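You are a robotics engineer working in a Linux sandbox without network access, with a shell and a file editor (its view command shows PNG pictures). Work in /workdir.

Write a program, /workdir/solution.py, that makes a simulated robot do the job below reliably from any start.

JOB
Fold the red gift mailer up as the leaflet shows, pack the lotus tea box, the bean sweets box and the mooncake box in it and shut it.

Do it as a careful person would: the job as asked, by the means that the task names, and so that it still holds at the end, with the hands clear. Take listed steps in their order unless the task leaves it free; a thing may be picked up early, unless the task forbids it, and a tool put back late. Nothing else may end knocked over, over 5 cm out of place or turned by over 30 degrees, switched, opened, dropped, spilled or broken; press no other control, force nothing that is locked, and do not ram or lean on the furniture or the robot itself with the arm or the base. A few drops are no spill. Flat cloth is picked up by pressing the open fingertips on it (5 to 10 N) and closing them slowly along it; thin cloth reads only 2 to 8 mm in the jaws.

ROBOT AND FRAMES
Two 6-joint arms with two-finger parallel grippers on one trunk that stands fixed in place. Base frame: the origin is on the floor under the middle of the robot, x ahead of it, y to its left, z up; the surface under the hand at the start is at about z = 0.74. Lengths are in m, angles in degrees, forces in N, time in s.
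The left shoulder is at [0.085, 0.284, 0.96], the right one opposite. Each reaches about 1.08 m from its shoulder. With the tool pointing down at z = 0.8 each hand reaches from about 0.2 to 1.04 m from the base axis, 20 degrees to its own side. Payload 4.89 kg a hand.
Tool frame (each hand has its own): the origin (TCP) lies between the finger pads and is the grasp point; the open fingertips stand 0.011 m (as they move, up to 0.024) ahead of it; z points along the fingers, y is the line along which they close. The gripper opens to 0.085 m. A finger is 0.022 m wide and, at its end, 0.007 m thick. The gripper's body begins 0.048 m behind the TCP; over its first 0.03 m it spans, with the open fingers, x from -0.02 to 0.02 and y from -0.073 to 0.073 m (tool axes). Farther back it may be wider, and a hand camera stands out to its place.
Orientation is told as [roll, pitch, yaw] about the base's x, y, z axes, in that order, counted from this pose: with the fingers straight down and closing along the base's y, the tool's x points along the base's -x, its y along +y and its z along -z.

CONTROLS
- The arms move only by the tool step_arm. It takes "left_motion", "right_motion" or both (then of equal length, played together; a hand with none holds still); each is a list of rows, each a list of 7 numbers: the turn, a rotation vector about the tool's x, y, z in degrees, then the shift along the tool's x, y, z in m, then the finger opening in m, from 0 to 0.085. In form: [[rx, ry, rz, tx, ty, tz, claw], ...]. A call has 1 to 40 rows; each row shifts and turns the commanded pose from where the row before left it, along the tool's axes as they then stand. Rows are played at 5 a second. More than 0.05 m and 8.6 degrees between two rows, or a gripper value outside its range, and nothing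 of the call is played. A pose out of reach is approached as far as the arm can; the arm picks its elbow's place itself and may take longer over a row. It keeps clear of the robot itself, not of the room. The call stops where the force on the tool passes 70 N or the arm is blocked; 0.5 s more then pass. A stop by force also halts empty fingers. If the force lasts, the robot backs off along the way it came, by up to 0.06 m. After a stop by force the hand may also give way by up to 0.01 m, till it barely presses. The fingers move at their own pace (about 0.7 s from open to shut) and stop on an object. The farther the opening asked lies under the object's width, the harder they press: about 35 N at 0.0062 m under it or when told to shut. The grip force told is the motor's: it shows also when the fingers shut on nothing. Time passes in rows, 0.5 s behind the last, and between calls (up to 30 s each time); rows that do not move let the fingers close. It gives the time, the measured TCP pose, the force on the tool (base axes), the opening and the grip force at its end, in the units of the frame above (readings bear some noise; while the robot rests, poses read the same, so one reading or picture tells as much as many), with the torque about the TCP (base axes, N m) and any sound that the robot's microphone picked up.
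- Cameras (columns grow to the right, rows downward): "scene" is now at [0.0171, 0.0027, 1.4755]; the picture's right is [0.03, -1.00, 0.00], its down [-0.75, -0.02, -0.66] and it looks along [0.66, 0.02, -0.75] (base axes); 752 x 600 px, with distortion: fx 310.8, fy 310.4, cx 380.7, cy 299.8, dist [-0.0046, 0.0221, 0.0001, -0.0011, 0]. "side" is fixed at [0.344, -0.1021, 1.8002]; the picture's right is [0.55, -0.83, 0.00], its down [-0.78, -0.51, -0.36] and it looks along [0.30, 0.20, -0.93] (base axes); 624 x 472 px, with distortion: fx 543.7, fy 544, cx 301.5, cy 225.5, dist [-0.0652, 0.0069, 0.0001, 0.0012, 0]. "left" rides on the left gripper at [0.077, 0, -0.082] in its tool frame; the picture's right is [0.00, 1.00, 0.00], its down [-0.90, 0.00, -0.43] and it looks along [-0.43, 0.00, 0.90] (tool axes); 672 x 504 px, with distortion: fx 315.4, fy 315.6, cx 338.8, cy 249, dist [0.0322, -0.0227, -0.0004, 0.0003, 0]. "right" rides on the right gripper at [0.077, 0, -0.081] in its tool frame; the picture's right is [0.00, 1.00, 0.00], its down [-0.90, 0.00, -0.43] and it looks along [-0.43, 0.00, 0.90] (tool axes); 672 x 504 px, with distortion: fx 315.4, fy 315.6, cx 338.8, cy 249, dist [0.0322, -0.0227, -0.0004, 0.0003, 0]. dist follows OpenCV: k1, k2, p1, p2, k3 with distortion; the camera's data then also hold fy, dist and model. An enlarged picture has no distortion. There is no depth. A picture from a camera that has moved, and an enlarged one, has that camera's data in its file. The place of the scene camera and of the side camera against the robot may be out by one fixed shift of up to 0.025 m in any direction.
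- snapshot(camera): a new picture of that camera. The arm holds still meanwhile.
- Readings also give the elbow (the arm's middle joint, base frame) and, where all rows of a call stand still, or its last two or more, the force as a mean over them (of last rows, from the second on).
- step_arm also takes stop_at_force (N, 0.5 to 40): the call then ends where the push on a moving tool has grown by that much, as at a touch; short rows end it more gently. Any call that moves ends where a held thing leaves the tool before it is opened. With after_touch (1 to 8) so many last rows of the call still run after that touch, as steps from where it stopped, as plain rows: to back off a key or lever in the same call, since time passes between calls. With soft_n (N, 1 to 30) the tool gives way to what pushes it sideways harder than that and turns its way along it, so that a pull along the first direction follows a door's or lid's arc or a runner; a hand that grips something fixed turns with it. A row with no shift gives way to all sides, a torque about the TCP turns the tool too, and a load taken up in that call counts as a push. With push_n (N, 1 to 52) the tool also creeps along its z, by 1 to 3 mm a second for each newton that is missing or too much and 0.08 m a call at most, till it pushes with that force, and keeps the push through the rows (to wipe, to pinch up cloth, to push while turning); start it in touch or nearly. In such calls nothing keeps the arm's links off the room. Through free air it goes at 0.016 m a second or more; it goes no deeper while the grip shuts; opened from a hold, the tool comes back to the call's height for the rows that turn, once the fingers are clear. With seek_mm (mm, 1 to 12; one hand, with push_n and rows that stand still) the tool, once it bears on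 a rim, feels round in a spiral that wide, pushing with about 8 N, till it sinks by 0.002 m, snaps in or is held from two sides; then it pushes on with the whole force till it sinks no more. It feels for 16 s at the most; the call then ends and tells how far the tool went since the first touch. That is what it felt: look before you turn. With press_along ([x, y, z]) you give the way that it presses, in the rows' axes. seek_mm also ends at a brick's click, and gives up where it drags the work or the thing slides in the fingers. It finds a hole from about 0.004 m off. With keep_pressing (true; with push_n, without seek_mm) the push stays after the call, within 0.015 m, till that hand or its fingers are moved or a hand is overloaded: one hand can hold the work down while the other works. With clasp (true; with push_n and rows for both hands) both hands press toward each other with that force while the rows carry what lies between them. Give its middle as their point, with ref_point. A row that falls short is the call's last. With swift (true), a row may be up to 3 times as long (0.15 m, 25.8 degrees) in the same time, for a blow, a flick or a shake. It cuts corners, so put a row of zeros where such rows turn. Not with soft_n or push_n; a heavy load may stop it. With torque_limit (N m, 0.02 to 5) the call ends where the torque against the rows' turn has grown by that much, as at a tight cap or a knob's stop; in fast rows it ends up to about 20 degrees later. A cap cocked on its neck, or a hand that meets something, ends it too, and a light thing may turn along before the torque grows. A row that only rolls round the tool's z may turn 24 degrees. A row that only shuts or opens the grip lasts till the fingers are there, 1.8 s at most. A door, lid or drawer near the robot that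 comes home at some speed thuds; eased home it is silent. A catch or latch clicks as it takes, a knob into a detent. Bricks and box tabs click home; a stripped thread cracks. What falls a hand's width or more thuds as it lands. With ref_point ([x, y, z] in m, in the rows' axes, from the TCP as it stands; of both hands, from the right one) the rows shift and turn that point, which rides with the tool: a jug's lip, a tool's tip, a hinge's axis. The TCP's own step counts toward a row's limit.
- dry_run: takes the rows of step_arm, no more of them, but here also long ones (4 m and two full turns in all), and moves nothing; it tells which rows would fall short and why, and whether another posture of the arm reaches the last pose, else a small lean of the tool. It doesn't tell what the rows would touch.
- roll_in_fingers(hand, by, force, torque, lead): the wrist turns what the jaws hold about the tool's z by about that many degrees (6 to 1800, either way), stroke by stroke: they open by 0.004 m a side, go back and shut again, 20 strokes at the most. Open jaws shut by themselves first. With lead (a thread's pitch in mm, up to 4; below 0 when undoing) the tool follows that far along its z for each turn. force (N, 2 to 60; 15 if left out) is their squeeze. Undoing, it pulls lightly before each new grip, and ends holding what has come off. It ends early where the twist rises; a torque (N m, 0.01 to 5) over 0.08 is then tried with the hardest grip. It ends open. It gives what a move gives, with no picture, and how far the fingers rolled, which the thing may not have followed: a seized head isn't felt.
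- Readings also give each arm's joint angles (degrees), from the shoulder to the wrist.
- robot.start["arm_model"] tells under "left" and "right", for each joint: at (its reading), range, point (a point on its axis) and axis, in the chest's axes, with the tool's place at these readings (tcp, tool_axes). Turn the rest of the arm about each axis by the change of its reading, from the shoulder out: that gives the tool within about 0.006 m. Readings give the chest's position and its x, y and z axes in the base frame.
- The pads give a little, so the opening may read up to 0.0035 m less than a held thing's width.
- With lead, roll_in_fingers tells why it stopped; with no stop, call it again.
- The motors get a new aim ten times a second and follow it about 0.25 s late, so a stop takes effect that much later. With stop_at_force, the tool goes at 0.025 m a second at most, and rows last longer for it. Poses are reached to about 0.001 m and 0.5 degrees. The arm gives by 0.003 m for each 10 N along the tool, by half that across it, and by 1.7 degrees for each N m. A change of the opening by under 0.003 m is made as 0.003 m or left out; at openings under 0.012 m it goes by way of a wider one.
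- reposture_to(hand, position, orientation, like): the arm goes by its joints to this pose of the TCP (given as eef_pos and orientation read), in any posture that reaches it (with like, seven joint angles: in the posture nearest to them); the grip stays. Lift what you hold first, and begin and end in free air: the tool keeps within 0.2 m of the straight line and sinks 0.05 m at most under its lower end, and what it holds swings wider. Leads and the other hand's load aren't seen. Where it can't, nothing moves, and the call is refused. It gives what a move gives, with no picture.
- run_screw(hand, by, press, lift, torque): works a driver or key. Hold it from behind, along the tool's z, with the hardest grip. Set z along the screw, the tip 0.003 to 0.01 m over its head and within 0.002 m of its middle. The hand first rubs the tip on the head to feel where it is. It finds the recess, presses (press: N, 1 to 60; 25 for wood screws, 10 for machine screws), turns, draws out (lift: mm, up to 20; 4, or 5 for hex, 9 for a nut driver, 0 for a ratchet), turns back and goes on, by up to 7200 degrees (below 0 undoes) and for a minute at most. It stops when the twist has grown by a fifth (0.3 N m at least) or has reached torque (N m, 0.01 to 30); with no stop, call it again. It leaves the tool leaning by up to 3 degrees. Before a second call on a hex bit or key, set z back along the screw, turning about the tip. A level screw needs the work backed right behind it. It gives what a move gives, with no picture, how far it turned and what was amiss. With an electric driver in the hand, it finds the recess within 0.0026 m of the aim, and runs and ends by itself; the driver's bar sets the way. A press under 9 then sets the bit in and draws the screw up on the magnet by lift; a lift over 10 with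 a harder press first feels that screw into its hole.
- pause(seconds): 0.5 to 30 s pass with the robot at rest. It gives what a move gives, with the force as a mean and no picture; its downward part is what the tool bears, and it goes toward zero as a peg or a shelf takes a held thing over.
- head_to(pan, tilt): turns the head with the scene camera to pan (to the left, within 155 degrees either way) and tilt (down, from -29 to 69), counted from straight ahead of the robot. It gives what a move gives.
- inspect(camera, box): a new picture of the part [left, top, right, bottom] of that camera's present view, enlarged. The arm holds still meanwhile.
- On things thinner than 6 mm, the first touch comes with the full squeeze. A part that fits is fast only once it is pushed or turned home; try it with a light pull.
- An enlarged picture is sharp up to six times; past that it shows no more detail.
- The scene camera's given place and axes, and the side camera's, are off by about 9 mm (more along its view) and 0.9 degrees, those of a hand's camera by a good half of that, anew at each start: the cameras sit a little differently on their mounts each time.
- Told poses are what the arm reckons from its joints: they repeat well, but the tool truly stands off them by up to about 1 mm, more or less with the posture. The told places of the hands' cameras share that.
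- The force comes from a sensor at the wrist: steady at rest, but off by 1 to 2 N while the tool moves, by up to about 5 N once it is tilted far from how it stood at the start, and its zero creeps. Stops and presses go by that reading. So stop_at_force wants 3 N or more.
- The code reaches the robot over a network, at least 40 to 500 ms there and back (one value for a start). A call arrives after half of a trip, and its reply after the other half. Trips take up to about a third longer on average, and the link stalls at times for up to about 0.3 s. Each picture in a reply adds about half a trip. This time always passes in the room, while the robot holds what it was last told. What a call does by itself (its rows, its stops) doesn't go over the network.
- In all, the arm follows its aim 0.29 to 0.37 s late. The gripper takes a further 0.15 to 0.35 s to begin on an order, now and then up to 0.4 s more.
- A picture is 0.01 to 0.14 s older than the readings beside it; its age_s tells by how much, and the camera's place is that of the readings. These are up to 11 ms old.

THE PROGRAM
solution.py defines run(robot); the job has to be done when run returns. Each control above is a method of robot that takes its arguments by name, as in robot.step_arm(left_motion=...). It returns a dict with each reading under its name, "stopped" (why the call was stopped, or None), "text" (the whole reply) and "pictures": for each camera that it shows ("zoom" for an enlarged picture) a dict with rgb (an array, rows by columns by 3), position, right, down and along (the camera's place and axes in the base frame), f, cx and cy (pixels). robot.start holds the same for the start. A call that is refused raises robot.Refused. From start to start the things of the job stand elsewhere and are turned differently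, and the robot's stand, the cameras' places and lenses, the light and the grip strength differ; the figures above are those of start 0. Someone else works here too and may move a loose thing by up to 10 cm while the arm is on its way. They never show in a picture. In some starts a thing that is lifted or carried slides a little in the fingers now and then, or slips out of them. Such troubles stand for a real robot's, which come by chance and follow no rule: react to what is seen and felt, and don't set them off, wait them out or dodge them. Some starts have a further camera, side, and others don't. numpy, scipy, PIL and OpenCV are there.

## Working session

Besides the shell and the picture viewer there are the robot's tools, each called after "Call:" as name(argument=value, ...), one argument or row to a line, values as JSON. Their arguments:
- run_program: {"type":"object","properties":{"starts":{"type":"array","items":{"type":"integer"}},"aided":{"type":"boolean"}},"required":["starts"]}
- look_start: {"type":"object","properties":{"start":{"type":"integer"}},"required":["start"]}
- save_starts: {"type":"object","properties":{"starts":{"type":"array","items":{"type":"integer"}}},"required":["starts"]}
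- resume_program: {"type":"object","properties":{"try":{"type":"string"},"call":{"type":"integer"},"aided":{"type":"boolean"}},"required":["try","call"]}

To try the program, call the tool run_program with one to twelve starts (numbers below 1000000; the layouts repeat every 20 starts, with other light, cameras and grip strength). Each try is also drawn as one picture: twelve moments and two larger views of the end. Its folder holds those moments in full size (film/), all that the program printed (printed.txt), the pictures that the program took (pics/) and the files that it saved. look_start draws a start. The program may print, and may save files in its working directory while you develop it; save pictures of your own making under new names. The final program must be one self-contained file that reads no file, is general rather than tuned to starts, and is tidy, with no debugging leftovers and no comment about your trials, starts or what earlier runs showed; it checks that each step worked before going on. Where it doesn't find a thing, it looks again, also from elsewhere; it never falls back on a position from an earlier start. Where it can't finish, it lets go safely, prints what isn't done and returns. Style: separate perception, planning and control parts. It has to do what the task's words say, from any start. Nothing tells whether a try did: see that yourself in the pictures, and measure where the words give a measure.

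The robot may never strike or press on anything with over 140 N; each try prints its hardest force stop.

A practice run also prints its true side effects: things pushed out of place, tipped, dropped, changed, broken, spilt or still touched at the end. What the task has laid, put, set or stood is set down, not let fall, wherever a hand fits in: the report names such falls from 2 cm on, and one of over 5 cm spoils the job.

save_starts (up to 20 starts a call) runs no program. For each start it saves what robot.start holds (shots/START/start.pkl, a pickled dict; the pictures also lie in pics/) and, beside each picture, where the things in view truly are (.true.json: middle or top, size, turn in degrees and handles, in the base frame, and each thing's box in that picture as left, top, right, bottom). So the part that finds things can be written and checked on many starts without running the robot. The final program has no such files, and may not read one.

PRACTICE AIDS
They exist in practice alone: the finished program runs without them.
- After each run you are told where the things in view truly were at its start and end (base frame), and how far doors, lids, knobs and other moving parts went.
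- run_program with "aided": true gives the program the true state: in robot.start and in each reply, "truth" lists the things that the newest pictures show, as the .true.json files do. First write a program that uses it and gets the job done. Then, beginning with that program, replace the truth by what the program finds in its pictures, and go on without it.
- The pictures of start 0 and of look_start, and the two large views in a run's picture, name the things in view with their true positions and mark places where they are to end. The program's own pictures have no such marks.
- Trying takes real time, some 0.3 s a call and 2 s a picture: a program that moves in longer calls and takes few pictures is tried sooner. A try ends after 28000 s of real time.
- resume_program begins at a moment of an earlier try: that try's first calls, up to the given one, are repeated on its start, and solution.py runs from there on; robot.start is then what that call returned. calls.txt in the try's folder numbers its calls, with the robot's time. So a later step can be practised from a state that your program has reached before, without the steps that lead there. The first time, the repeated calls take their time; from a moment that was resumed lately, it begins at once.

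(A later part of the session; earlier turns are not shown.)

```bash
cd /workdir; ls; ls dev runs; wc -l dev/*.py; cat dev/lib0.py
```

```text
dev
pics
runs
shots
solution.py
start0
dev:
cam.py
e1.py
e2.py
e3.py
e4.py
e5.py
e6.py
e7.py
geo0.py
lib0.py
logs.sh
off.py
sids.py
sim.py

runs:
002_start10
003_start18
004_start18
005_start18
007_start18
007_start38
007_start58
008_start0
008_start18
008_start38
008_start58
008_start78
008_start98
009_start0
009_start18
009_start38
009_start58
009_start78
009_start98
010_start12
010_start3
010_start32
010_start52
011_start12
011_start23
011_start3
011_start32
   18 dev/cam.py
   16 dev/e1.py
   23 dev/e2.py
   17 dev/e3.py
   48 dev/e4.py
   31 dev/e5.py
   51 dev/e6.py
   47 dev/e7.py
   17 dev/geo0.py
   91 dev/lib0.py
    9 dev/off.py
    1 dev/sids.py
  270 dev/sim.py
  639 total
import numpy as np, time
from PIL import Image
from scipy.spatial.transform import Rotation as Rot, Slerp
R0 = np.diag([-1.,1,-1])
def rpy(o): return Rot.from_euler('xyz', o, degrees=True).as_matrix() @ R0
def Rz(a): return Rot.from_euler('z', a, degrees=True).as_matrix()
def Rx(a): return Rot.from_euler('x', a, degrees=True).as_matrix()
def Ry(a): return Rot.from_euler('y', a, degrees=True).as_matrix()
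class Bot:
    def __init__(s, robot):
        s.r = robot; s.last = robot.start; s.truth = {}
        s.cmd = {}
        s.note(robot.start)
        for h in ('left','right'):
            s.cmd[h] = [*s.pose(h), 0.085 if s.last[h+'_width']>0.08 else s.last[h+'_width']]
    def note(s, r):
        if 'left_eef_pos' in r: s.last = r
        for t in r.get('truth') or []: s.truth[t['name'].replace('red gift mailer ','')] = t
        return r
    def pose(s,h): return np.array(s.last[h+'_eef_pos']), rpy(s.last[h+'_orientation'])
    def rows(s,h,goals,n):
        p,R,g = s.cmd[h]; out=[]
        for (p1,R1,g1),k in zip(goals,n):
            rv = Rot.from_matrix(R.T@R1).as_rotvec()/k; dp=(np.array(p1)-p)/k
            for i in range(k):
                out.append([*np.degrees(rv), *(R.T@dp), g1]); R = R@Rot.from_rotvec(rv).as_matrix(); p=p+dp
        s.cmd[h]=[p,R,g1]
        return [[float(x) for x in r] for r in out]
    def go(s, left=None, right=None, v=0.045, w=8.0, **kw):
        G={h:(g if isinstance(g,list) else [g]) for h,g in (('left',left),('right',right)) if g is not None}
        m=max(len(g) for g in G.values()); n=[1]*m
        G={h:g+[g[-1]]*(m-len(g)) for h,g in G.items()}
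        for h,gs in G.items():
            p,R,_=s.cmd[h]
            for i,(p1,R1,_) in enumerate(gs):
                n[i]=max(n[i],int(np.ceil(np.linalg.norm(np.array(p1)-p)/v)),int(np.ceil(np.degrees(Rot.from_matrix(R.T@R1).magnitude())/w)))
                p,R=np.array(p1),R1
        rows={h:s.rows(h,gs,n) for h,gs in G.items()}
        N=sum(n)
        for a in range(0,N,40):
            t0=time.time()
            r=s.note(s.r.step_arm(**{h+'_motion':rows[h][a:a+40] for h in rows},**kw))
            if r['stopped'] or 'out of reach' in r['text']:
                for h in rows: s.cmd[h][:2]=s.pose(h)
                if 'held thing left' in (r['stopped'] or ''): return s.go(**{h:g[-1] for h,g in G.items()},v=v,w=w,**kw)
                print('STOP',r['stopped'])
                break
        return r
    def angles(s, r=None):
        r=r or s.last
        return {t['name'].replace('red gift mailer ',''):t['now'] for t in r.get('truth') or [] if 'now' in t}
    def show(s,tag=''):
        r=s.last
        print(tag,'t',r['t'],*[f"{h[0]} {r[h+'_eef_pos']} {r[h+'_orientation']} F{r[h+'_wrist_force']} w{r[h+'_width']} g{r[h+'_grip_force']}" for h in ('left','right')])
        m=s.truth.get('red gift mailer',{})
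        print('     ',m.get('centre'),m.get('yaw'),m.get('tilt'),{k:v for k,v in s.angles().items() if abs(v)>0.4})
def tip(w): return 0.011+np.sqrt(0.0575**2-(w/2-0.0057)**2)-0.044
class Fr:
    def __init__(s,c,yaw): s.c=np.array([c[0],c[1],0.74]); s.M=Rz(yaw)
    def W(s,p): return s.c+s.M@np.array(p,float)/1000
    def pose(s,p,cam,lean=0,lean_dir=0,w=0.0,off=(0,0)):
        """fingertip centre (+off in tool x,y mm) at p; camera side toward azimuth cam; body leans toward azimuth lean_dir"""
        R=s.M@Rz(lean_dir)@Ry(lean)@Rz(-lean_dir)@Rz(cam+180)@R0
        return (s.W(p)-R@np.array([off[0]/1000,off[1]/1000,tip(w)]),R,w)
def extra(r):
    std=('t:','left_','right_','chest','head pan')
    return [l for l in r['text'].split('\n') if not l.startswith(std) and 'joints allow' not in l]
def show(s,tag=''):
    r=s.last
    print(tag,'t',r['t'],*[f"| {h[0]} e{np.round((np.array(r[h+'_eef_pos'])-s.cmd[h][0])*1000,1).tolist()} F{r[h+'_wrist_force']} w{r[h+'_width']}" for h in ('left','right')],extra(r))
    m=s.truth.get('red gift mailer',{})
    print('       ',m.get('centre'),m.get('yaw'),m.get('tilt'),{k:v for k,v in s.angles().items() if abs(v)>0.4})
Bot.show=show
T0=time.time()
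def show(s,tag='',F=None):
    r=s.last; F=F or s.F
    o=[]
    for h in ('left','right'):
        p,R=s.pose(h); t=F.M.T@(p+R[:,2]*tip(r[h+'_width'])-F.c)*1000
        o.append(f"| {h[0]} {np.round(t,1).tolist()} F{np.round(F.M.T@r[h+'_wrist_force'],1).tolist()}")
    m=s.truth.get('red gift mailer',{})
    c=np.round(F.M.T@(np.array(m['centre'])-F.c)*1000).tolist()
    ab=lambda k:''.join(w[0] for w in k.split()) if k not in('lid',) else k
    print(tag,f"t{r['t']}/{time.time()-T0:.0f}",*o,[e[:160] for e in extra(r)] or '',c,m.get('yaw'),m.get('tilt'),{ab(k):v for k,v in s.angles().items() if abs(v)>0.4},flush=True)
Bot.show=show
def sync(s,h): s.cmd[h][:2]=s.pose(h)
Bot.sync=sync
import os,builtins
SID=int(os.getcwd().split('start')[-1].split('_')[0]) if 'start' in os.getcwd() else 0
_log=open('log.txt','w')
def print(*a,**k): builtins.print(*a,file=_log,flush=True)
```

```bash
cd /workdir; cat dev/e7.py; echo ------; cat dev/e6.py; echo -----; cat dev/cam.py; cat dev/logs.sh; sh dev/logs.sh 011 | cut -c1-260 | head -80
```

```text
def run(robot):
    b=Bot(robot); V={3:0,23:1,12:2,32:3}[SID]
    m=b.truth['red gift mailer']; y0=m['yaw']; b.F=F=Fr(m['centre'],y0)
    def now():
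        m=b.truth['red gift mailer']; return Fr(m['centre'],m['yaw'])
    E=0.525 if V<2 else 0.52
    G=Fr((E+0.11,-0.02),y0) if V<2 else Fr((E+0.058,-0.03),y0)
    D=lambda F,p,z:F.pose((p[0],p[1],z),-135 if V<2 else -90)
    b.go(right=[D(F,(0,0),100),D(F,(0,0),8)]); b.go(right=D(F,(0,0),-2),v=0.005); b.show('press')
    p=np.zeros(3)
    for k in range(4):
        e=F.M.T@(G.c-now().c)*1000
        if np.linalg.norm(e)<6: break
        p=p+e*1.15; b.go(right=D(F,p,-2),v=0.012); b.show('slid')
    b.go(right=D(F,p,30)); b.F=F=now(); b.show('up')
    if V>=2:
        H=lambda y,z:F.pose((45,y,z),-90,35,50,off=(0,0))
        def face(a,r=52,lean=45):
            a=np.radians(a); return F.pose((-35,-56.6-r*np.cos(a)-1.5*np.sin(a),1.5+r*np.sin(a)-1.5*np.cos(a)),-90,lean,-90,off=(-11,0))
        Q=lambda y,z:F.pose((-35,y,z),-90,45,-90,off=(-11,0))
        b.go(right=[H(-25,30),H(-25,12)]); b.go(right=H(-25,0),v=0.005)
        b.go(left=[F.pose((-250,-145,100),-90,45,-90),Q(-145,60),Q(-145,-6),Q(-112,-6)]); b.show('near')
        def go(a0,a1,tag):
            n=int(abs(a1-a0)/8)+1; b.go(left=[face(a) for a in np.linspace(a0,a1,n+1)[1:]]); b.show(f'{tag}{a1}')
        a=-7
        for up,dn in ((45,5),(90,30)) if V==2 else ((90,30),):
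            go(a,up,'fold'); go(up,dn,'rel'); a=dn
        b.go(right=[H(-25,20),H(35,20),H(35,10),H(35,0)],v=0.02)
        for up,dn in ((115,40),(135,50),(150,60)) if V==2 else ((115,40),(115,40)):
            go(a,up,'fold')
            if V==3: b.note(robot.pause(seconds=8)); b.show('hold')
            go(up,dn,'rel'); a=dn
        b.note(robot.pause(seconds=6)); b.show('pause')
    else:
        H=lambda z:F.pose((50,-30,z),180,25,-40,w=0.0)
        P=lambda x,z:F.pose((x,15,z),180,45,180,off=(-11,0))
        b.go(right=[H(30),H(12)]); b.go(right=H(-2),v=0.005)
        b.go(left=[F.pose((-270,200,120),180,45,180),P(-250,30),P(-250,-6),P(-215,-6)]); b.show('near')
        def arc(a,r=115): return P(-93.3-r*np.cos(np.radians(a)),r*np.sin(np.radians(a)))
        def go(a0,a1,tag):
            n=int(abs(a1-a0)/10)+1; b.go(left=[arc(a) for a in np.linspace(a0,a1,n+1)[1:]]); b.show(f'{tag}{a1}')
        a=0
        for up,dn in ((50,5),(95,25),(125,35),(145,45),(160,50)) if V==0 else ((125,35),(125,35),(125,35)):
            go(a,up,'fold')
            if V==1 and a==0: b.note(robot.pause(seconds=8)); b.show('hold')
            go(up,dn,'rel'); a=dn
        b.note(robot.pause(seconds=6)); b.show('pause')
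------
def run(robot):
    b=Bot(robot); V={12:0,32:1,3:2,52:1}[SID]
    m=b.truth['red gift mailer']; y0=m['yaw']; b.F=F=Fr(m['centre'],y0)
    def now():
        m=b.truth['red gift mailer']; return Fr(m['centre'],m['yaw'])
    E=0.525 if V==2 else 0.52
    G=Fr((E+0.10,0),y0) if V==2 else Fr((E+0.066,0),y0)
    D=lambda F,p,z:F.pose((p[0],p[1],z),-135 if V==2 else -90,w=0.07 if SID<40 else 0)
    b.go(right=[D(F,(0,0),100),D(F,(0,0),8)],left=F.pose((-230,-130,200),-90) if V<2 else F.pose((-150,400,200),180)); b.go(right=D(F,(0,0),-1),v=0.005); b.show('press')
    p=np.zeros(3)
    for k in range(5):
        e=F.M.T@(G.c-now().c)*1000
        if np.linalg.norm(e)<4: break
        p=p+e; b.go(right=D(F,p,-1),v=0.008 if V==1 else 0.02); b.show('slid')
    b.go(right=D(F,p,30)); b.F=F=now(); b.show('up')
    if V<2:
        H=lambda z:F.pose((15,45,z),-90,30,90,w=0.07,off=(-11,0))
        def face(a,r=52,lean=45):
            a=np.radians(a); return F.pose((25,-56.6-r*np.cos(a)-1.5*np.sin(a),1.5+r*np.sin(a)-1.5*np.cos(a)),-90,lean,-90,off=(-11,0))
        Q=lambda y,z:F.pose((25,y,z),-90,45,-90,off=(-11,0))
        b.go(left=[Q(-145,60),Q(-145,-6),Q(-112,-6)],right=[H(30),H(6),H(5)]); b.go(right=H(-1),v=0.005); b.show('near')
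        def go(a0,a1,tag):
            n=int(abs(a1-a0)/8)+1; b.go(left=[face(a) for a in np.linspace(a0,a1,n+1)[1:]]); b.show(f'{tag}{a1}')
        if V==0:
            a=-7
            for up,dn in ((10,-7),(30,-7),(60,10),(90,30),(120,55),(145,70)):
                go(a,up,'fold'); go(up,dn,'rel'); a=dn
            b.note(robot.pause(seconds=6)); b.show('pause')
        else:
            a=-7
            for up in (20,45,70,95,120): go(a,up,'fold'); a=up
            b.note(robot.pause(seconds=6)); b.show('hold')
            for up in (110,100,90,80,50): go(a,up,'rel'); a=up
            b.note(robot.pause(seconds=4)); b.show('pause')
            go(a,120,'fold'); go(120,50,'rel')
    else:
        H=lambda z:F.pose((30,0,z),180,25,-40,w=0.0)
        P=lambda x,z:F.pose((x,0,z),180,45,180,off=(-11,0))
        r=115 if V==2 else 55
        b.go(left=[F.pose((-270,200,120),180,45,180),P(-250,30),P(-250,-6)],right=[H(30),H(20),H(10)]); b.show('near')
        b.go(right=H(1),left=P(-215,-6),v=0.01); b.show('press')
        b.note(robot.snapshot(camera='left'))
        def arc(a,r=115): return P(-93.3-r*np.cos(np.radians(a)),r*np.sin(np.radians(a)))
        for a in (0,10,20,30,45,60,75) if V==2 else (0,10,20,30):
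            b.go(left=[arc(a-7),arc(a)],v=0.015); b.show(f'a{a}')
        if V==6:
            for a,r in ((35,100),(45,85),(55,70),(65,58),(80,55),(95,55),(110,55)): b.go(left=arc(a,r),v=0.015); b.show(f'a{a} r{r}')
            b.go(left=[arc(90,55),arc(70,55),arc(50,65)],v=0.025); b.show('rel')
        else:
            b.go(left=[arc(50),arc(30),arc(10)],v=0.025); b.show('rel')
        b.note(robot.pause(seconds=2)); b.show('pause')
-----
import json,numpy as np,cv2
from PIL import Image
def load(p):
    d=json.load(open(p+'.json')); d={k:(np.array(v) if isinstance(v,list) else v) for k,v in d.items()}
    d['rgb']=np.array(Image.open(p+'.png').convert('RGB')); return d
def project(c,P):
    q=(np.asarray(P)-c['position'])@np.array([c['right'],c['down'],c['along']]).T
    x,y=q[...,0]/q[...,2],q[...,1]/q[...,2]
    if 'dist' in c:
        k1,k2,p1,p2,k3=c['dist']; r=x*x+y*y; s=1+r*(k1+r*(k2+r*k3))
        x,y=x*s+2*p1*x*y+p2*(r+2*x*x),y*s+p1*(r+2*y*y)+2*p2*x*y
    return np.stack([c['cx']+c['f']*x,c['cy']+c.get('fy',c['f'])*y],-1)
def rect(c,ctr,yaw,xr,yr,res,z=0.743):
    X,Y=np.meshgrid(np.arange(*xr,res),np.arange(yr[1],yr[0],-res))
    a=np.radians(yaw)
    P=np.stack([ctr[0]+(X*np.cos(a)-Y*np.sin(a))/1000,ctr[1]+(X*np.sin(a)+Y*np.cos(a))/1000,X*0+z],-1)
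    uv=project(c,P).astype(np.float32)
    return cv2.remap(c['rgb'],uv[...,0],uv[...,1],cv2.INTER_CUBIC)
#!/bin/bash
n=$(ls runs | tail -1 | cut -d_ -f1)
for d in $(ls -d runs/${1:-$n}_* | sort -V); do echo "== $d"; cat $d/log.txt; tail -5 $d/printed.txt; done
== runs/011_start3
press t4.8/12 | l [-127.0, 346.0, 275.5] F[-0.0, -0.2, 0.0] | r [0.0, 0.0, 2.7] F[-3.4, -0.5, 9.9]  [0.0, 0.0, 1.0] 11.0 0 {}
slid t8.8/38 | l [-126.9, 345.9, 275.5] F[-0.1, -0.3, 0.3] | r [-131.9, 111.2, 2.8] F[1.2, -2.6, 10.6]  [-111.0, 94.0, 1.0] 5.0 0 {}
up t10.1/43 | l [-42.0, 248.0, 275.4] F[-0.6, 0.2, 0.0] | r [-24.7, 14.8, 29.2] F[0.2, 0.2, 0.0]  [0.0, 0.0, 2.0] 5.0 0 {}
near t18.4/71 | l [-223.7, 15.0, -13.5] F[-1.9, 0.3, -1.5] | r [49.6, -30.0, 6.3] F[-6.2, -0.6, 18.9]  [0.0, 0.0, 1.0] 5.0 0 {'lwt': 0.6, 'low': 1.9}
fold50 t21.5/86 | l [-175.7, 14.9, 80.6] F[-2.4, 0.6, -1.9] | r [49.8, -30.0, 6.3] F[-5.7, -0.9, 18.7]  [0.0, 0.0, 1.0] 5.0 0 {'liw': 7.2, 'lwt': 8.0, 'low': 43.7}
rel5 t23.6/96 | l [-215.3, 15.1, 2.0] F[-1.6, 0.4, -0.5] | r [49.9, -30.1, 6.3] F[-5.7, -0.8, 18.7]  [0.0, 0.0, 1.0] 5.0 0 {'liw': 1.3, 'lwt': 1.3, 'low': 19.1}
fold95 t26.6/110 | l [-91.4, 14.6, 106.4] F[-2.4, 0.4, -1.4] | r [50.0, -30.0, 6.3] F[-5.8, -0.8, 18.3]  [0.0, 0.0, 1.0] 5.0 0 {'liw': 4.9, 'lwt': 5.9, 'low': 91.1}
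rel25 t29.3/126 | l [-204.8, 14.7, 40.7] F[-1.9, 0.3, -1.4] | r [50.0, -30.0, 6.3] F[-5.5, -0.5, 18.5]  [0.0, 0.0, 1.0] 5.0 0 {'liw': 1.4, 'lwt': 1.3, 'low': 42.9}
fold125 t32.5/144 | l [-35.0, 14.9, 85.9] F[-2.5, 0.1, -1.4] | r [50.1, -30.0, 6.3] F[-5.5, -0.7, 18.4]  [0.0, 0.0, 1.0] 5.0 0 {'liw': 3.5, 'lwt': 4.2, 'low': 123.0}
rel35 t35.5/157 | l [-195.2, 15.0, 58.2] F[-1.4, 0.4, -1.3] | r [50.1, -30.0, 6.3] F[-4.9, -0.7, 18.4]  [0.0, 0.0, 1.0] 5.0 0 {'liw': 1.4, 'lwt': 1.4, 'low': 60.3}
fold145 t39.0/171 | l [-7.5, 14.6, 58.5] F[-4.1, 0.3, 0.4] | r [50.3, -29.9, 6.3] F[-5.0, -0.6, 18.5]  [0.0, 0.0, 1.0] 5.0 0 {'liw': 9.4, 'lwt': 12.7, 'low': 141.6}
rel45 t42.2/187 | l [-182.6, 14.9, 73.2] F[-0.7, 0.1, -1.2] | r [50.3, -29.9, 6.3] F[-4.8, -0.5, 18.4]  [0.0, 0.0, 1.0] 5.0 0 {'liw': 1.5, 'lwt': 1.4, 'low': 71.9}
fold160 t45.6/211 | l [6.7, 15.0, 31.6] F[-1.6, -0.5, 0.8] | r [50.4, -29.9, 6.3] F[-4.8, -0.5, 18.3]  [0.0, 0.0, 1.0] 5.0 0 {'liw': 12.6, 'lwt': 51.1, 'low': 141.1}
rel50 t49.1/233 | l [-174.7, 14.7, 79.9] F[-1.3, 0.6, -1.3] | r [50.4, -29.8, 6.3] F[-4.5, -0.5, 17.8]  [0.0, 0.0, 1.0] 5.0 0 {'lwt': 23.6, 'liw': 1.5, 'low': 77.5}
pause t55.9/270 | l [-174.7, 14.6, 79.8] F[-1.6, 0.6, -1.1] | r [50.5, -29.8, 6.3] F[-4.4, -0.3, 18.2]  [0.0, 0.0, 1.0] 5.0 0 {'lwt': 23.6, 'liw': 1.5, 'low': 77.5}
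== runs/011_start12
press t4.3/11 | l [-337.9, -4.7, 245.5] F[-0.6, -0.1, -0.5] | r [0.2, -0.2, 2.1] F[0.7, -2.0, 9.5]  [0.0, 0.0, 1.0] -73.0 0 {}
slid t7.3/30 | l [-337.9, -4.7, 245.4] F[-0.4, -0.2, -0.5] | r [-93.0, -65.9, 2.2] F[3.1, 1.7, 7.6]  [-76.0, -52.0, 1.0] -75.0 0 {}
slid t8.4/36 | l [-337.8, -4.7, 245.4] F[-0.2, -0.1, -0.6] | r [-100.0, -73.4, 2.1] F[2.4, 1.5, 9.1]  [-81.0, -58.0, 1.0] -75.0 0 {}
up t9.6/39 | l [-257.9, 45.2, 245.4] F[-0.4, 0.2, -0.8] | r [-18.8, -17.3, 30.2] F[0.0, -0.3, 0.2]  [0.0, 0.0, 2.0] -75.0 0 {}
near t17.0/65 | l [-35.7, -120.6, -14.0] F[-0.3, -0.7, 0.6] | r [45.5, -25.0, 7.0] F[1.5, -6.0, 23.0]  [0.0, 0.0, 1.0] -75.0 0 {}
fold45 t19.3/74 | l [-35.3, -103.6, 29.8] F[0.2, -1.2, -3.8] | r [45.7, -24.2, 7.1] F[1.1, -4.2, 22.7]  [0.0, 1.0, 1.0] -76.0 0 {'fw': 43.5}
rel5 t21.5/86 | l [-35.3, -117.3, -3.2] F[0.1, 0.3, 0.9] | r [45.7, -24.2, 7.2] F[0.8, -3.9, 22.4]  [0.0, 1.0, 1.0] -76.0 0 {'fw': 18.9}
fold90 t24.6/99 | l [-34.8, -67.2, 47.2] F[-0.6, -3.9, 1.8] | r [45.6, -23.1, 7.0] F[1.0, -1.5, 20.1]  [1.0, 3.0, 1.0] -76.0 0 {'fw': 84.5}
rel30 t27.1/113 | l [-35.6, -111.0, 18.6] F[0.2, 0.1, 0.7] | r [45.6, -23.1, 7.0] F[1.2, -1.7, 20.6]  [1.0, 3.0, 1.0] -76.0 0 {'fw': 40.9}
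fold115 t32.6/138 | l [-35.2, -45.0, 43.3] F[0.5, -3.1, 2.7] | r [45.4, 36.6, 7.1] F[1.2, -2.1, 19.9]  [-1.0, 4.0, 1.0] -78.0 0 {'fw': 105.9}
rel40 t35.5/150 | l [-35.3, -105.6, 26.1] F[-0.2, 0.4, 0.8] | r [45.4, 36.6, 7.1] F[0.8, -1.9, 19.9]  [-1.0, 5.0, 1.0] -78.0 0 {'fw': 52.7}
fold135 t38.8/164 | l [-34.8, -29.4, 32.9] F[1.4, -2.0, 3.6] | r [45.4, 36.6, 7.1] F[1.0, -1.8, 19.6]  [-1.0, 5.0, 1.0] -78.0 0 {'fw': 126.9}
rel50 t41.9/177 | l [-35.5, -98.8, 32.4] F[0.3, 0.5, 0.7] | r [45.4, 36.6, 7.1] F[1.2, -1.9, 19.8]  [-1.0, 5.0, 1.0] -78.0 0 {'fw': 64.1}
fold150 t45.4/193 | l [-34.9, -23.3, 26.6] F[-2.5, -8.3, 14.9] | r [45.4, 36.6, 7.1] F[1.2, -1.3, 19.0]  [-1.0, 5.0, 1.0] -78.0 0 {'fw': 138.5, 'lfe': -6.0, 'rfe': -6.0}
rel60 t48.8/214 | l [-35.2, -91.8, 37.5] F[0.3, 0.2, 0.8] | r [45.4, 36.7, 7.1] F[1.1, -2.1, 19.5]  [-1.0, 5.0, 1.0] -78.0 0 {'fw': 72.0, 'lfe': -1.2, 'rfe': -1.2}
pause t55.5/246 | l [-35.2, -91.8, 37.5] F[0.1, 0.1, 0.7] | r [45.4, 36.7, 7.1] F[1.0, -1.9, 19.9]  [-1.0, 5.0, 1.0] -78.0 0 {'fw': 72.0, 'lfe': -1.2, 'rfe': -1.2}
== runs/011_start23
press t4.5/12 | l [-74.3, 409.4, 256.4] F[-0.3, 0.3, 0.0] | r [-0.4, -0.2, 2.3] F[-2.8, -1.2, 9.3]  [0.0, 0.0, 1.0] 11.0 0 {}
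slid t8.3/37 | l [-74.2, 409.4, 256.3] F[-0.4, -0.0, 0.0] | r [-132.2, 111.2, 2.6] F[0.4, -2.3, 7.6]  [-109.0, 93.0, 1.0] 4.0 0 {}
slid t9.4/43 | l [-74.2, 409.4, 256.3] F[-0.4, 0.1, 0.2] | r [-139.2, 117.2, 2.4] F[1.7, -2.5, 6.3]  [-115.0, 97.0, 1.0] 4.0 0 {}
up t10.5/47 | l [2.2, 315.4, 256.1] F[-0.2, 0.5, -0.2] | r [-28.7, 18.5, 29.7] F[-0.2, -0.2, -0.2]  [0.0, 0.0, 1.0] 4.0 0 {}
near t18.6/76 | l [-223.7, 15.4, -13.4] F[-0.5, 0.3, 0.7] | r [49.0, -30.5, 5.9] F[-6.0, -1.2, 17.4]  [0.0, 0.0, 1.0] 4.0 0 {'liw': 0.5, 'lwt': 0.7, 'low': 2.0}
fold125 t22.1/97 | l [-35.4, 15.1, 86.8] F[-0.6, 0.2, 1.2] | r [49.1, -30.4, 5.9] F[-5.3, -0.5, 17.5]  [0.0, 1.0, 1.0] 4.0 0 {'liw': 5.5, 'lwt': 6.1, 'low': 120.7}
hold t30.8/136 | l [-35.5, 15.2, 86.8] F[-0.3, 0.6, 1.3] | r [49.4, -30.4, 5.8] F[-4.9, -0.6, 17.1]  [0.0, 1.0, 1.0] 4.0 0 {'liw': 5.3, 'lwt': 5.9, 'low': 120.8}
rel35 t33.7/149 | l [-196.2, 15.3, 58.4] F[0.8, 0.4, 1.0] | r [49.4, -30.4, 5.8] F[-4.2, -0.6, 16.7]  [0.0, 1.0, 1.0] 4.0 0 {'liw': 1.4, 'lwt': 1.4, 'low': 69.4}
fold125 t36.6/162 | l [-35.7, 14.6, 87.0] F[-0.2, 0.6, 1.3] | r [49.4, -30.3, 5.8] F[-4.6, -0.7, 17.6]  [0.0, 1.0, 1.0] 4.0 0 {'liw': 2.2, 'lwt': 2.8, 'low': 123.3}
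rel35 t39.5/175 | l [-195.9, 15.2, 58.3] F[0.4, 0.1, 0.8] | r [49.5, -30.3, 5.8] F[-3.9, -0.7, 17.0]  [0.0, 1.0, 1.0] 4.0 0 {'liw': 1.4, 'lwt': 1.4, 'low': 70.1}
fold125 t42.4/191 | l [-35.6, 14.9, 86.8] F[-0.1, -0.3, 1.1] | r [49.5, -30.3, 5.8] F[-4.7, -0.1, 17.4]  [0.0, 1.0, 1.0] 4.0 0 {'liw': 2.2, 'lwt': 2.7, 'low': 123.6}
rel35 t45.2/210 | l [-196.0, 15.7, 58.4] F[0.7, 0.4, 0.9] | r [49.5, -30.3, 5.8] F[-4.1, -0.7, 17.4]  [0.0, 1.0, 1.0] 4.0 0 {'liw': 1.4, 'lwt': 1.4, 'low': 70.5}
pause t51.9/244 | l [-195.8, 15.5, 58.7] F[0.8, 0.5, 1.3] | r [49.8, -30.4, 5.8] F[-3.6, -0.9, 16.9]  [0.0, 1.0, 1.0] 4.0 0 {'liw': 1.4, 'lwt': 1.4, 'low': 70.5}
== runs/011_start32
press t4.7/17 | l [-393.8, 176.7, 254.5] F[-0.1, 0.1, 0.0] | r [0.2, -0.0, 2.7] F[0.2, -2.8, 10.6]  [0.0, 0.0, 1.0] -73.0 0 {}
slid t7.7/36 | l [-393.8, 176.8, 254.4] F[0.1, 0.2, 0.1] | r [-92.5, -65.2, 2.6] F[3.4, 1.5, 10.0]  [-76.0, -53.0, 1.0] -75.0 0 {}
slid t8.8/44 | l [-393.8, 176.8, 254.4] F[-0.1, -0.1, -0.3] | r [-99.9, -71.7, 2.4] F[3.5, 1.1, 9.2]  [-82.0, -57.0, 1.0] -75.0 0 {}
up t10.0/47 | l [-319.4, 223.3, 254.3] F[0.1, -0.4, -0.1] | r [-17.8, -16.9, 29.9] F[-0.1, -0.2, -0.3]  [0.0, 0.0, 1.0] -75.0 0 {}
near t18.3/77 | l [-34.7, -121.4, -13.0] F[0.7, -2.6, -0.7] | r [45.2, -24.5, 7.5] F[0.6, -6.4, 21.2]  [0.0, 0.0, 1.0] -75.0 0 {'fw': 1.1}
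fold90 t21.9/95 | l [-34.7, -67.9, 47.9] F[0.7, -4.5, -0.5] | r [45.2, -23.2, 7.2] F[1.2, -3.4, 19.7]  [1.0, 2.0, 1.0] -76.0 0 {'fw': 84.9}
rel30 t24.4/107 | l [-34.9, -110.3, 19.4] F[0.6, -0.9, -0.6] | r [45.3, -23.1, 7.2] F[1.0, -3.5, 19.8]  [1.0, 2.0, 1.0] -76.0 0 {'fw': 41.3}
fold115 t29.9/135 | l [-34.8, -44.9, 43.2] F[1.3, -3.9, 1.3] | r [45.1, 36.9, 7.3] F[1.4, -4.3, 18.8]  [0.0, 4.0, 1.0] -77.0 0 {'fw': 107.1}
hold t38.7/176 | l [-35.1, -44.7, 42.3] F[0.7, -3.4, 1.1] | r [45.1, 37.0, 7.3] F[1.2, -4.0, 18.6]  [0.0, 4.0, 1.0] -77.0 0 {'fw': 107.5}
rel40 t41.6/196 | l [-34.6, -105.9, 26.5] F[0.4, -0.5, -0.5] | r [45.1, 37.0, 7.3] F[1.2, -4.0, 18.9]  [0.0, 4.0, 1.0] -77.0 0 {'fw': 62.3}
fold115 t44.6/213 | l [-34.7, -45.1, 42.4] F[1.7, -3.4, -0.1] | r [45.1, 37.0, 7.3] F[1.0, -3.7, 18.9]  [0.0, 4.0, 1.0] -77.0 0 {'fw': 107.0}
hold t53.3/272 | l [-35.0, -44.7, 42.3] F[1.7, -3.4, -0.8] | r [45.1, 37.2, 7.3] F[1.1, -3.4, 18.8]  [0.0, 4.0, 1.0] -77.0 0 {'fw': 107.2}
rel40 t56.2/291 | l [-34.8, -105.9, 26.4] F[0.7, -0.2, -0.3] | r [45.1, 37.2, 7.3] F[0.9, -3.6, 18.8]  [0.0, 4.0, 1.0] -77.0 0 {'fw': 62.7}
pause t63.0/323 | l [-34.8, -105.8, 26.5] F[0.6, -0.2, -0.1] | r [45.1, 37.3, 7.3] F[1.2, -3.3, 18.8]  [0.0, 4.0, 1.0] -77.0 0 {'fw': 62.7}
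```

View /workdir/start0/pics/000_scene.png

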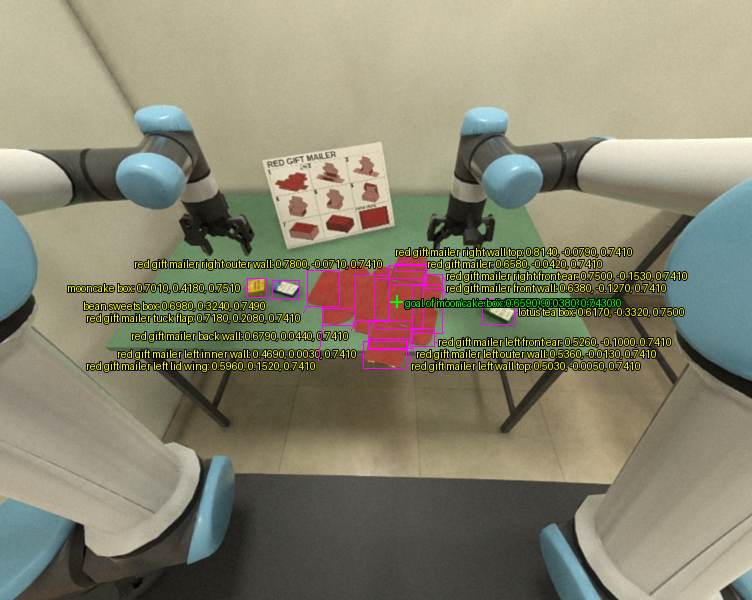

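```bash
cd /workdir; ls runs/002_start10 runs/002_start10/pics pics | head -80; ls runs/011_start3 runs/011_start3/film
```

```text
pics:

runs/002_start10:
blank.png
calls.txt
film
film.png
leaf.png
leaf00.png
leaf01.png
leaf02.png
leaf10.png
leaf11.png
leaf12.png
leaf20.png
leaf21.png
leaf22.png
pics
printed.txt
solution.py

runs/002_start10/pics:
000_left.json
000_left.png
000_right.json
000_right.png
000_scene.json
000_scene.png
000_side.json
000_side.png
001_zoom.json
001_zoom.png
002_zoom.json
002_zoom.png
003_zoom.json
003_zoom.png
004_zoom.json
004_zoom.png
005_zoom.json
005_zoom.png
006_zoom.json
006_zoom.png
007_zoom.json
007_zoom.png
008_zoom.json
008_zoom.png
009_zoom.json
009_zoom.png
010_zoom.json
010_zoom.png
011_zoom.json
011_zoom.png
runs/011_start3:
calls.txt
film
film.png
log.txt
pics
printed.txt
solution.py

runs/011_start3/film:
00_0s.png
01_9s.png
02_15s.png
03_15s.png
04_22s.png
05_27s.png
06_33s.png
07_39s.png
08_46s.png
09_46s.png
10_56s.png
11_56s.png
```

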